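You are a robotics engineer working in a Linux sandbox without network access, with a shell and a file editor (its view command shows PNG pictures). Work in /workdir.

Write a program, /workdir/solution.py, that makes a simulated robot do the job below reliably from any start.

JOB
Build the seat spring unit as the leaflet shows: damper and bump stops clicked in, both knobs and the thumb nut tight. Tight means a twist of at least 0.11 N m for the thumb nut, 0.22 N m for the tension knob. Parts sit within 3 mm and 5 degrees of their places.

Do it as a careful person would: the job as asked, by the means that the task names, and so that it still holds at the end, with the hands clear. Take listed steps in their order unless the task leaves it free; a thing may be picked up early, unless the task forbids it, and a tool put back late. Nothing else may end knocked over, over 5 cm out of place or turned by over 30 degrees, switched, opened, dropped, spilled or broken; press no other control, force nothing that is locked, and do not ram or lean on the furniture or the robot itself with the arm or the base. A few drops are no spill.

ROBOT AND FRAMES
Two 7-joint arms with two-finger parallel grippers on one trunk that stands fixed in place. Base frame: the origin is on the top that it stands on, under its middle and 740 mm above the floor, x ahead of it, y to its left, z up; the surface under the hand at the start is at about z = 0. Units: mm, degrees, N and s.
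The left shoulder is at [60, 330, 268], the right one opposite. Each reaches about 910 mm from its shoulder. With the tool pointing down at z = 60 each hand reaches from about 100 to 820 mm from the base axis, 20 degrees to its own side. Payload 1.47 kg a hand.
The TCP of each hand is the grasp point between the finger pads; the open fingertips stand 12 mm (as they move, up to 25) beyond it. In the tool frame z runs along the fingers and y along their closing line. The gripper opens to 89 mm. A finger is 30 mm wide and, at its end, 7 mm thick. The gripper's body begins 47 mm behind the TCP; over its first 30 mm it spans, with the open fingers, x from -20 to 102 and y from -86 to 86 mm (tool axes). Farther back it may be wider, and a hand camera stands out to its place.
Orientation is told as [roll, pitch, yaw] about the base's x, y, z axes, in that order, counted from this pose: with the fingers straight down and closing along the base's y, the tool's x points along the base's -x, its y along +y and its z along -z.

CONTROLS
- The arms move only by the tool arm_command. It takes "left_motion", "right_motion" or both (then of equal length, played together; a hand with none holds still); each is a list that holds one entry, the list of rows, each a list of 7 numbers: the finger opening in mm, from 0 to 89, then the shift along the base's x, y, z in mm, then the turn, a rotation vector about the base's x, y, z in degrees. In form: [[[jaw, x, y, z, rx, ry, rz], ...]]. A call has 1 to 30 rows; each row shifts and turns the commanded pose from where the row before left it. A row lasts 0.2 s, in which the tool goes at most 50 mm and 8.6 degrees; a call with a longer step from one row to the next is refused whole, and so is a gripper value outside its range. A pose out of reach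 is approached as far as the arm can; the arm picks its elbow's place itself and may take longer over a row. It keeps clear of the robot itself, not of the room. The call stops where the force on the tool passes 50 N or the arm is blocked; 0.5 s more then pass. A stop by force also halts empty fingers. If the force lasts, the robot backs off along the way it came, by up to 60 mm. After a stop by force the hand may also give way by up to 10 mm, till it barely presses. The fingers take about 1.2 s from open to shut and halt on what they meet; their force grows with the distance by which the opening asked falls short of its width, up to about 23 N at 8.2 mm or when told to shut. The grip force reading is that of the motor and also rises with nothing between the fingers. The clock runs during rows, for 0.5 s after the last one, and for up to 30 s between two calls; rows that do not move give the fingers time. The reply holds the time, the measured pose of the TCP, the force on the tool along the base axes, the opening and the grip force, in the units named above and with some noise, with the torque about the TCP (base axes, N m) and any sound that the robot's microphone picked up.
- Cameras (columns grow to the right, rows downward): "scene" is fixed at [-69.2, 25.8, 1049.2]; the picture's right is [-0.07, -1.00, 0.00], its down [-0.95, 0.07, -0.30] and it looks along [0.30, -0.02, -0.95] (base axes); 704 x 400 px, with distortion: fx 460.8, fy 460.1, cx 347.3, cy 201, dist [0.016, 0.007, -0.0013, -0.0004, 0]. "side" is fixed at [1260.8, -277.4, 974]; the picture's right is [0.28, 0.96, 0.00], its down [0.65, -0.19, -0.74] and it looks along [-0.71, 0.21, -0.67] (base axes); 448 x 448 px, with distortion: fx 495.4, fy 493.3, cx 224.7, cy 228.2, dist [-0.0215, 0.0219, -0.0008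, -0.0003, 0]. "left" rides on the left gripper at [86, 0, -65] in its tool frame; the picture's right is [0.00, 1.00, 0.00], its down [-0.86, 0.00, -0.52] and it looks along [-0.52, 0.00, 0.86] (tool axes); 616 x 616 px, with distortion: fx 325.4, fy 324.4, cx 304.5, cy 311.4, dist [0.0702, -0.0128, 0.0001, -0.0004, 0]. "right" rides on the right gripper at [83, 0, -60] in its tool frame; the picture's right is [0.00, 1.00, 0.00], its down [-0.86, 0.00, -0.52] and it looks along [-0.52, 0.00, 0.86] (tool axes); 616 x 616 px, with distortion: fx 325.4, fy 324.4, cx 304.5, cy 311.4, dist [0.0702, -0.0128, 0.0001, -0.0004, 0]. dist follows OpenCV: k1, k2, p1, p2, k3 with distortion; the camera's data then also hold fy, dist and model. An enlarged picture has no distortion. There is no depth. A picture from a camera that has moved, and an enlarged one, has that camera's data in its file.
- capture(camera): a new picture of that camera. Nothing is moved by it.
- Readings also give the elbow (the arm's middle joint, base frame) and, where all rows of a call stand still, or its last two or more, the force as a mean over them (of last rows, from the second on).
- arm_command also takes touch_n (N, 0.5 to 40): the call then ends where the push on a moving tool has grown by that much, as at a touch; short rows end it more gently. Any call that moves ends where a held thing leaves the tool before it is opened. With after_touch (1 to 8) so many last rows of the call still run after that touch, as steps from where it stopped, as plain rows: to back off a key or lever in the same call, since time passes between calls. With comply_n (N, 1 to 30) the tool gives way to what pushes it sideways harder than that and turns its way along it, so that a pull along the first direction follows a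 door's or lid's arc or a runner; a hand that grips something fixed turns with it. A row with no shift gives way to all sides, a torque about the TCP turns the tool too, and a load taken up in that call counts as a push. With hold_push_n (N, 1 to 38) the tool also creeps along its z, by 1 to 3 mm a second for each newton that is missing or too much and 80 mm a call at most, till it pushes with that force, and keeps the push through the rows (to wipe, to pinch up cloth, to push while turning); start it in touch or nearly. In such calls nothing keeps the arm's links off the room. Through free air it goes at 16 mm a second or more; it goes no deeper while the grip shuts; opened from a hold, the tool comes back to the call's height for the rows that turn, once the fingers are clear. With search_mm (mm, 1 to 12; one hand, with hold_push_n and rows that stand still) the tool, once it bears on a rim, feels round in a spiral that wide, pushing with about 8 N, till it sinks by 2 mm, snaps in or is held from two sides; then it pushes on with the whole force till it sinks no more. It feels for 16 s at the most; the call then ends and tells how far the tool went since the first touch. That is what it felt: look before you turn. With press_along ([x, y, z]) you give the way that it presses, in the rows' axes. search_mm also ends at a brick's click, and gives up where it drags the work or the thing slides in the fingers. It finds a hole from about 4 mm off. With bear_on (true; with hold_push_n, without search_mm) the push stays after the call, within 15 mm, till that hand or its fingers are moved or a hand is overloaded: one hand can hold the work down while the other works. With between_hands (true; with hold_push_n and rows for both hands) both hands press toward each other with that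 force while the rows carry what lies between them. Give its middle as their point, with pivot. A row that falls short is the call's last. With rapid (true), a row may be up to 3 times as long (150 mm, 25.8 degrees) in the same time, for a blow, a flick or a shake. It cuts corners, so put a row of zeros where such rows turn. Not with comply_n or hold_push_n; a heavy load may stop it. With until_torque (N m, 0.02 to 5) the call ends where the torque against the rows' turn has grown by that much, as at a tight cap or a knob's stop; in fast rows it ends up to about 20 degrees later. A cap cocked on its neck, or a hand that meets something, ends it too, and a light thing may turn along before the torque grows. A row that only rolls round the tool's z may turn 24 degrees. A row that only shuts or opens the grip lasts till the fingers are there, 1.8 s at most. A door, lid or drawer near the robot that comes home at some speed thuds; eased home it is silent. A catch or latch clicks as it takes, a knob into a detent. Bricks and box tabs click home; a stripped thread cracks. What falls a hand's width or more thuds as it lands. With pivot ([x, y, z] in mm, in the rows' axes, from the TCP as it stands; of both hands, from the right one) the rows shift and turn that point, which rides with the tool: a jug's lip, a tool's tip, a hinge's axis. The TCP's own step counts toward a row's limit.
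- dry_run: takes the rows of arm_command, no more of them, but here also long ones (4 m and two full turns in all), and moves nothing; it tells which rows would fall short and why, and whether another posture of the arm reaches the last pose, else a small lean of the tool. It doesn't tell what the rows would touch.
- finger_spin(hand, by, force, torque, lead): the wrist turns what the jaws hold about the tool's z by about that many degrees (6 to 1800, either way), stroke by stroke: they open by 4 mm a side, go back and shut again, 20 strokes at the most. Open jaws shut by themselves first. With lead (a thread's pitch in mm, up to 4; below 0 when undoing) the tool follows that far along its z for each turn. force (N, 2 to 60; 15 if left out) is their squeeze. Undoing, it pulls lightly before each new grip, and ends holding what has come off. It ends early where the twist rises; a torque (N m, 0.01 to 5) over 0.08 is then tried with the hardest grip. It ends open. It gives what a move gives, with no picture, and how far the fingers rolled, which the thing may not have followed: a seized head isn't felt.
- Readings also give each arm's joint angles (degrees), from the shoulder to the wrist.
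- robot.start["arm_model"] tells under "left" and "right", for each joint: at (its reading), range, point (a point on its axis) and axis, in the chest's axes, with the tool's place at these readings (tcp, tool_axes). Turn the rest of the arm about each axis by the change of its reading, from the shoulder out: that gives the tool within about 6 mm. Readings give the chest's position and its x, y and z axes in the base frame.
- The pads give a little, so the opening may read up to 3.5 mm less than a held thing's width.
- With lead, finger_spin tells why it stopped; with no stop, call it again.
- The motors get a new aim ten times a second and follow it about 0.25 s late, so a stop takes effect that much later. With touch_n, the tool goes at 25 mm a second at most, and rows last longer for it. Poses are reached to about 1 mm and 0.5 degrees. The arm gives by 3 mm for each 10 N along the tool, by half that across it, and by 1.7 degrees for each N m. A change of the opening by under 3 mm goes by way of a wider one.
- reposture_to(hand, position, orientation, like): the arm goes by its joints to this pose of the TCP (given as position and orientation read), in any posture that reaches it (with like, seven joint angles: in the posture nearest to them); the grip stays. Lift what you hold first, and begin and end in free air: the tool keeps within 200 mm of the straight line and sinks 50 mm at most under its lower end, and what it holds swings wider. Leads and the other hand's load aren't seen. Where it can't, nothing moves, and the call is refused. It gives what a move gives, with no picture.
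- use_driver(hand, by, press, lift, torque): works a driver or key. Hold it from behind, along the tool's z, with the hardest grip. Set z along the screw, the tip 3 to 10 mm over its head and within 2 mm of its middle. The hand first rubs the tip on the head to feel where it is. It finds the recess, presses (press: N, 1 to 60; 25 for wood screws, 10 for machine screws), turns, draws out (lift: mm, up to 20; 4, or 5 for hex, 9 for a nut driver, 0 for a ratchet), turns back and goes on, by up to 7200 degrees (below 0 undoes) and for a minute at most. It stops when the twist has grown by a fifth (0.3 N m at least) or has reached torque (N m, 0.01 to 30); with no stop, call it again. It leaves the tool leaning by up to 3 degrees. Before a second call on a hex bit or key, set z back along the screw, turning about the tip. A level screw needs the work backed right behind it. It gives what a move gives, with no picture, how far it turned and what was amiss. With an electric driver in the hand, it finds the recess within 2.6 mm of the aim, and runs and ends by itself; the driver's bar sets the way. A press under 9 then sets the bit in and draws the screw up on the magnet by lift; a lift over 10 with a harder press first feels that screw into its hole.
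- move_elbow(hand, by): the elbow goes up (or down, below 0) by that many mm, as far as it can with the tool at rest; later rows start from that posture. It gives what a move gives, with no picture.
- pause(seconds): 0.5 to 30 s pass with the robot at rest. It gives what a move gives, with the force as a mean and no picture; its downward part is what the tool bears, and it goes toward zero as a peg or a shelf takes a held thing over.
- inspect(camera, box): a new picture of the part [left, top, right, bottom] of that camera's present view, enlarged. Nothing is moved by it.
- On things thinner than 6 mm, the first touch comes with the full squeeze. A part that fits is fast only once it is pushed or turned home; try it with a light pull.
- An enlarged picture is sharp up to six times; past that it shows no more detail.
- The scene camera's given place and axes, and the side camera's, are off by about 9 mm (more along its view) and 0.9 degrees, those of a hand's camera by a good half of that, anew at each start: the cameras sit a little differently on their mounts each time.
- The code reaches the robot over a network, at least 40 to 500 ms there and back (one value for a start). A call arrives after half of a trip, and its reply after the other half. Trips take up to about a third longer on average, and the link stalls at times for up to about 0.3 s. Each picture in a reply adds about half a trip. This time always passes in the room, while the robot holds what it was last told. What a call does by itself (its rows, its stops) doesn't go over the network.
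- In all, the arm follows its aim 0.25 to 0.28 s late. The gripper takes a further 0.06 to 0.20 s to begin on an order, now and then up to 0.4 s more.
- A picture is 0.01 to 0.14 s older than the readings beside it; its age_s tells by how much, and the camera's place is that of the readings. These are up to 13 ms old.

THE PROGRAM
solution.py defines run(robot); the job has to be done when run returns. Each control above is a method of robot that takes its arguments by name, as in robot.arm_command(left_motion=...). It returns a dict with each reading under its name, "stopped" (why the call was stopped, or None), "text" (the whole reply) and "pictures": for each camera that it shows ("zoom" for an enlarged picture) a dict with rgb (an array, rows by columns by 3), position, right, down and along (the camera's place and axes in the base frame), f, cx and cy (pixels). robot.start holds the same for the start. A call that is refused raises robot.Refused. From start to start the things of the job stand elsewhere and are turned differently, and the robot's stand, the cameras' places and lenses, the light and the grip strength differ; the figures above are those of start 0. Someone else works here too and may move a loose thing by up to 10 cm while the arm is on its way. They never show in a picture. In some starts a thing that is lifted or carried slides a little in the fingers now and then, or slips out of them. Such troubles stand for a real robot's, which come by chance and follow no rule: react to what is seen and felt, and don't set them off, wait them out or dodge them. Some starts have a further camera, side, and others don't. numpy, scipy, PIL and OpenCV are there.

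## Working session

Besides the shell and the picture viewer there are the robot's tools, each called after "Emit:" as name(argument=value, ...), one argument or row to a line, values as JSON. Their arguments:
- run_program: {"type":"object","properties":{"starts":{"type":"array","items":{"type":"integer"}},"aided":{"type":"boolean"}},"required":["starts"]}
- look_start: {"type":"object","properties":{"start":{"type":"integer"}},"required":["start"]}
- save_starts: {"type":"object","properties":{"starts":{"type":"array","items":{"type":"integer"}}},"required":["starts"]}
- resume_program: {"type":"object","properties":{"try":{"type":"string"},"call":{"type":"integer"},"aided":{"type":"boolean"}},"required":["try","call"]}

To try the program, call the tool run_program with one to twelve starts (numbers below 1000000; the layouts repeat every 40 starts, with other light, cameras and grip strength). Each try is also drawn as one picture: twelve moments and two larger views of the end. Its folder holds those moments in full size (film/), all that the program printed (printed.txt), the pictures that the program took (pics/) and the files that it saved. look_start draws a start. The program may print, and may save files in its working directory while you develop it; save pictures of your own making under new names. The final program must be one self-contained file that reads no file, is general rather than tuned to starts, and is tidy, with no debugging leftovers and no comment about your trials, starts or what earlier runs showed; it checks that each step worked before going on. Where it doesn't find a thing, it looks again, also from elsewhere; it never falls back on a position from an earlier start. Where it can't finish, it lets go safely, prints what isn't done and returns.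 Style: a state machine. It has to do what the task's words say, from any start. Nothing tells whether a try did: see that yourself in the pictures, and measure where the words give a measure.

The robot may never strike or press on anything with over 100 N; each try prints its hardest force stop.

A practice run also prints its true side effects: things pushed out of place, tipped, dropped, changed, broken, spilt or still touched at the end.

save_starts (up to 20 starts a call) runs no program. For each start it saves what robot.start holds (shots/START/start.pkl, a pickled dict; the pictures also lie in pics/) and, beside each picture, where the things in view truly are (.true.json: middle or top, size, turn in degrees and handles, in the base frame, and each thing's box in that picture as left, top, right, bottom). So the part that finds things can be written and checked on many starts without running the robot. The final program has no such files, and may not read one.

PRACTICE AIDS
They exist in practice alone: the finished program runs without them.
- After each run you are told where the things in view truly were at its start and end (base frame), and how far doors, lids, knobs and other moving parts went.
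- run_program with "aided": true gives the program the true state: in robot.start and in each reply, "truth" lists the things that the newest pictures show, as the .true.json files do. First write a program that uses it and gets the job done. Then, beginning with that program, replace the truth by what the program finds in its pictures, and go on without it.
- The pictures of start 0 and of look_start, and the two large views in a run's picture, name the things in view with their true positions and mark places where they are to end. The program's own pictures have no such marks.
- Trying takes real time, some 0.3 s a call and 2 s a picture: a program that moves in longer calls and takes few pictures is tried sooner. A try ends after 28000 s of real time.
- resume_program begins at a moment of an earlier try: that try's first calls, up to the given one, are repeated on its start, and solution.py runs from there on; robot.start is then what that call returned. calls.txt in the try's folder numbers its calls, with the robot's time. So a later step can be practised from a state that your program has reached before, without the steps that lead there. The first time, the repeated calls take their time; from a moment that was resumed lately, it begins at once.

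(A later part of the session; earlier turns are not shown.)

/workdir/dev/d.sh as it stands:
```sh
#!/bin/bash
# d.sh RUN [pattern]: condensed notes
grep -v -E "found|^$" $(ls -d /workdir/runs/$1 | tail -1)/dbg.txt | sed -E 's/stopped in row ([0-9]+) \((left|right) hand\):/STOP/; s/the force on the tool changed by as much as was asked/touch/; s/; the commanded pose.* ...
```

Emit:
run_program(
  starts=[1,13,20,37],
  aided=true,
)

```text
start 1: the program ran to its end; ended at 3085 s after 843 calls; force stops 0; side effects: none; picture: runs/014_start1/film.png
truly, at the start (base frame, mm): spring unit base middle [331.0, -127.0, 64.0], turned 91.0 degrees; seat bracket middle [99.0, -155.0, 15.0], turned 174.0 degrees; rubber buffer middle [511.0, -411.0, 6.0], turned 78.0 degrees; spring cup middle [405.0, 263.0, 10.0], turned -148.0 degrees; coil spring middle [323.0, 117.0, 36.0], turned -154.0 degrees; guide bush middle [360.0, -587.0, 14.0], turned -162.0 degrees; spring cup middle [504.0, 144.0, 10.0], turned -42.0 degrees; coil spring middle [157.0, 74.0, 36.0], turned -12.0 degrees; guide bush middle [247.0, -495.0, 14.0], turned -83.0 degrees; damper middle [392.0, -490.0, 55.0], turned -93.0 degrees; thumb nut middle [268.0, -323.0, 9.0], turned -112.0 degrees; bump stop middle [252.0, -378.0, 24.0], turned -28.0 degrees; tension knob middle [431.0, -256.0, 12.0], turned 126.0 degrees; bump stop middle [452.0, -109.0, 24.0], turned 162.0 degrees; tension knob middle [154.0, -393.0, 12.0], turned 167.0 degrees; parts rack middle [369.0, -433.0, 9.0], turned -93.0 degrees
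truly, at the end (base frame, mm): spring unit base middle [331.0, -127.0, 64.0], turned 91.0 degrees; seat bracket middle [331.0, -127.0, 101.0], turned -89.0 degrees; rubber buffer middle [511.0, -411.0, 6.0], turned 78.0 degrees; spring cup middle [332.0, -226.0, 22.0], turned -104.0 degrees; coil spring middle [330.0, -26.0, 53.0], turned -78.0 degrees; guide bush middle [429.0, -503.0, 14.0], turned 29.0 degrees; spring cup middle [330.0, -27.0, 22.0], turned 172.0 degrees; coil spring middle [332.0, -225.0, 53.0], turned -13.0 degrees; guide bush middle [330.0, -27.0, 94.0], turned -96.0 degrees; damper middle [331.0, -127.0, 67.0], turned -30.0 degrees; thumb nut middle [268.0, -323.0, 9.0], turned -112.0 degrees; bump stop middle [331.0, -175.0, 27.0], turned 59.0 degrees; tension knob middle [431.0, -256.0, 12.0], turned 126.0 degrees; bump stop middle [330.0, -79.0, 27.0], turned -91.0 degrees; tension knob middle [165.0, -470.0, 12.0], turned 175.0 degrees
carry: the part slipped out of the fingers
carry: dropped on purpose
the bump stop is not in its place
carry: dropped on purpose
pick: the part slipped out of the fingers
insert: the bracket does not go in
carry: dropped on purpose
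approach: reposture_to was refused: it found no way there; nothing moved
a guide bush is missing
not done: 1 x guide bush
not done: 2 x tension knob
not done: 1 x rubber buffer
not done: 1 x thumb nut
calls 844 real 6959 cpu 4536 began 07:40:42

start 13: the program ran to its end; ended at 381 s after 151 calls; force stops 0; side effects: none; picture: runs/014_start13/film.png
truly, at the start (base frame, mm): spring unit base middle [406.0, 76.0, 64.0], turned -81.0 degrees; seat bracket middle [155.0, 29.0, 12.0], turned -102.0 degrees; rubber buffer middle [445.0, -402.0, 6.0], turned -171.0 degrees; spring cup middle [425.0, 319.0, 10.0], turned 123.0 degrees; coil spring middle [519.0, 291.0, 36.0], turned 105.0 degrees; guide bush middle [151.0, -177.0, 14.0], turned -31.0 degrees; spring cup middle [475.0, 403.0, 10.0], turned 18.0 degrees; coil spring middle [169.0, 243.0, 36.0], turned -8.0 degrees; guide bush middle [293.0, -365.0, 14.0], turned -69.0 degrees; damper middle [439.0, -234.0, 55.0], turned -72.0 degrees; thumb nut middle [404.0, -339.0, 9.0], turned 179.0 degrees; bump stop middle [207.0, -328.0, 24.0], turned 160.0 degrees; tension knob middle [578.0, -342.0, 12.0], turned -92.0 degrees; bump stop middle [298.0, -17.0, 24.0], turned 112.0 degrees; tension knob middle [239.0, -161.0, 12.0], turned -146.0 degrees; parts rack middle [397.0, -190.0, 9.0], turned -72.0 degrees
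truly, at the end (base frame, mm): spring unit base middle [406.0, 76.0, 64.0], turned -81.0 degrees; seat bracket middle [155.0, 29.0, 12.0], turned -102.0 degrees; rubber buffer middle [445.0, -402.0, 6.0], turned -171.0 degrees; spring cup middle [425.0, 319.0, 10.0], turned 123.0 degrees; coil spring middle [519.0, 291.0, 36.0], turned 105.0 degrees; guide bush middle [151.0, -177.0, 14.0], turned -31.0 degrees; spring cup middle [475.0, 403.0, 10.0], turned 18.0 degrees; coil spring middle [169.0, 243.0, 36.0], turned -8.0 degrees; guide bush middle [293.0, -365.0, 14.0], turned -69.0 degrees; damper middle [479.0, -210.0, 13.0], turned 179.0 degrees; thumb nut middle [404.0, -339.0, 9.0], turned 179.0 degrees; bump stop middle [207.0, -328.0, 24.0], turned 160.0 degrees; tension knob middle [578.0, -342.0, 12.0], turned -92.0 degrees; bump stop middle [298.0, -17.0, 24.0], turned 112.0 degrees; tension knob middle [239.0, -161.0, 12.0], turned -146.0 degrees
carry: dropped on purpose
no way to take the damper
no way to take the damper
no way to take the damper
no way to take the damper
not done: 1 x damper
not done: 2 x bump stop
not done: 2 x spring cup
not done: 2 x spring
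not done: 1 x bracket
not done: 2 x guide bush
not done: 2 x tension knob
not done: 1 x rubber buffer
not done: 1 x thumb nut
calls 152 real 521 cpu 151 began 07:40:43

start 20: the program ran to its end; ended at 1609 s after 455 calls; force stops 0; side effects: none; picture: runs/014_start20/film.png
truly, at the start (base frame, mm): spring unit base middle [432.0, -59.0, 64.0], turned 99.0 degrees; seat bracket middle [187.0, -97.0, 21.0], turned -13.0 degrees; rubber buffer middle [356.0, -403.0, 6.0], turned -44.0 degrees; spring cup middle [172.0, 153.0, 10.0], turned -11.0 degrees; coil spring middle [249.0, 121.0, 36.0], turned 9.0 degrees; guide bush middle [532.0, -274.0, 14.0], turned -71.0 degrees; spring cup middle [402.0, 348.0, 10.0], turned 151.0 degrees; coil spring middle [462.0, 247.0, 36.0], turned -94.0 degrees; guide bush middle [456.0, -484.0, 14.0], turned -91.0 degrees; damper middle [473.0, -401.0, 55.0], turned -89.0 degrees; thumb nut middle [575.0, -488.0, 9.0], turned -20.0 degrees; bump stop middle [210.0, -441.0, 24.0], turned -134.0 degrees; tension knob middle [179.0, -220.0, 12.0], turned 89.0 degrees; bump stop middle [267.0, -332.0, 24.0], turned -9.0 degrees; tension knob middle [213.0, -296.0, 12.0], turned 17.0 degrees; leaflet middle [639.0, -50.0, 133.0], turned -90.0 degrees
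truly, at the end (base frame, mm): spring unit base middle [432.0, -59.0, 64.0], turned 99.0 degrees; seat bracket middle [187.0, -97.0, 21.0], turned -13.0 degrees; rubber buffer middle [356.0, -403.0, 6.0], turned -44.0 degrees; spring cup middle [445.0, -152.0, 129.0], turned -13.0 degrees; coil spring middle [249.0, 121.0, 36.0], turned 9.0 degrees; guide bush middle [532.0, -274.0, 14.0], turned -71.0 degrees; spring cup middle [416.0, 40.0, 22.0], turned -162.0 degrees; coil spring middle [462.0, 247.0, 36.0], turned -94.0 degrees; guide bush middle [456.0, -484.0, 14.0], turned -91.0 degrees; damper middle [432.0, -59.0, 67.0], turned -23.0 degrees; thumb nut middle [575.0, -488.0, 9.0], turned -20.0 degrees; bump stop middle [424.0, -11.0, 27.0], turned 10.0 degrees; tension knob middle [179.0, -220.0, 12.0], turned 89.0 degrees; bump stop middle [440.0, -106.0, 27.0], turned -66.0 degrees; tension knob middle [213.0, -296.0, 12.0], turned 17.0 degrees
carry: dropped on purpose
carry: dropped on purpose
carry: dropped on purpose
carry: dropped on purpose
the spring cup is not in its place
a spring cup is missing
a spring cup is missing
not done: 1 x spring cup
not done: 2 x spring
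not done: 1 x bracket
not done: 2 x guide bush
not done: 2 x tension knob
not done: 1 x rubber buffer
not done: 1 x thumb nut
calls 456 real 3497 cpu 2122 began 07:40:42

start 37: the program ran to its end; ended at 2320 s after 860 calls; force stops 0; side effects: none; picture: runs/014_start37/film.png
truly, at the start (base frame, mm): spring unit base middle [380.0, -50.0, 64.0], turned -90.0 degrees; seat bracket middle [157.0, 63.0, 18.0], turned 118.0 degrees; rubber buffer middle [350.0, -302.0, 6.0], turned 132.0 degrees; spring cup middle [412.0, 226.0, 10.0], turned -179.0 degrees; coil spring middle [413.0, 306.0, 36.0], turned 130.0 degrees; guide bush middle [485.0, -74.0, 14.0], turned -148.0 degrees; spring cup middle [241.0, 317.0, 10.0], turned -97.0 degrees; coil spring middle [422.0, 157.0, 36.0], turned -172.0 degrees; guide bush middle [155.0, -234.0, 14.0], turned -52.0 degrees; damper middle [521.0, -415.0, 55.0], turned -78.0 degrees; thumb nut middle [303.0, -222.0, 9.0], turned 91.0 degrees; bump stop middle [452.0, -226.0, 24.0], turned -126.0 degrees; tension knob middle [227.0, -280.0, 12.0], turned -178.0 degrees; bump stop middle [369.0, -520.0, 24.0], turned -166.0 degrees; tension knob middle [155.0, -154.0, 12.0], turned 130.0 degrees; leaflet middle [639.0, -50.0, 133.0], turned -90.0 degrees
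truly, at the end (base frame, mm): spring unit base middle [380.0, -50.0, 64.0], turned -90.0 degrees; seat bracket middle [380.0, -49.0, 101.0], turned 90.0 degrees; rubber buffer middle [379.0, -51.0, 100.0], turned 111.0 degrees; spring cup middle [380.0, -150.0, 22.0], turned 138.0 degrees; coil spring middle [381.0, -149.0, 53.0], turned 176.0 degrees; guide bush middle [381.0, -150.0, 94.0], turned 77.0 degrees; spring cup middle [379.0, 49.0, 22.0], turned -149.0 degrees; coil spring middle [380.0, 49.0, 53.0], turned -68.0 degrees; guide bush middle [380.0, 50.0, 94.0], turned 73.0 degrees; damper middle [380.0, -50.0, 67.0], turned -104.0 degrees; thumb nut middle [380.0, -50.0, 122.0], turned 107.0 degrees; bump stop middle [380.0, -2.0, 27.0], turned -13.0 degrees; tension knob middle [380.0, 50.0, 128.0], turned 60.0 degrees; bump stop middle [380.0, -98.0, 27.0], turned -61.0 degrees; tension knob middle [380.0, -150.0, 128.0], turned 17.0 degrees
carry: dropped on purpose
the damper is not in its place
a damper is missing
pick: the fingers met something on the way to the damper
carry: dropped on purpose
carry: dropped on purpose
carry: dropped on purpose
carry: dropped on purpose
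carry: dropped on purpose
carry: dropped on purpose
carry: dropped on purpose
calls 861 real 3079 cpu 1060 began 07:40:42
```

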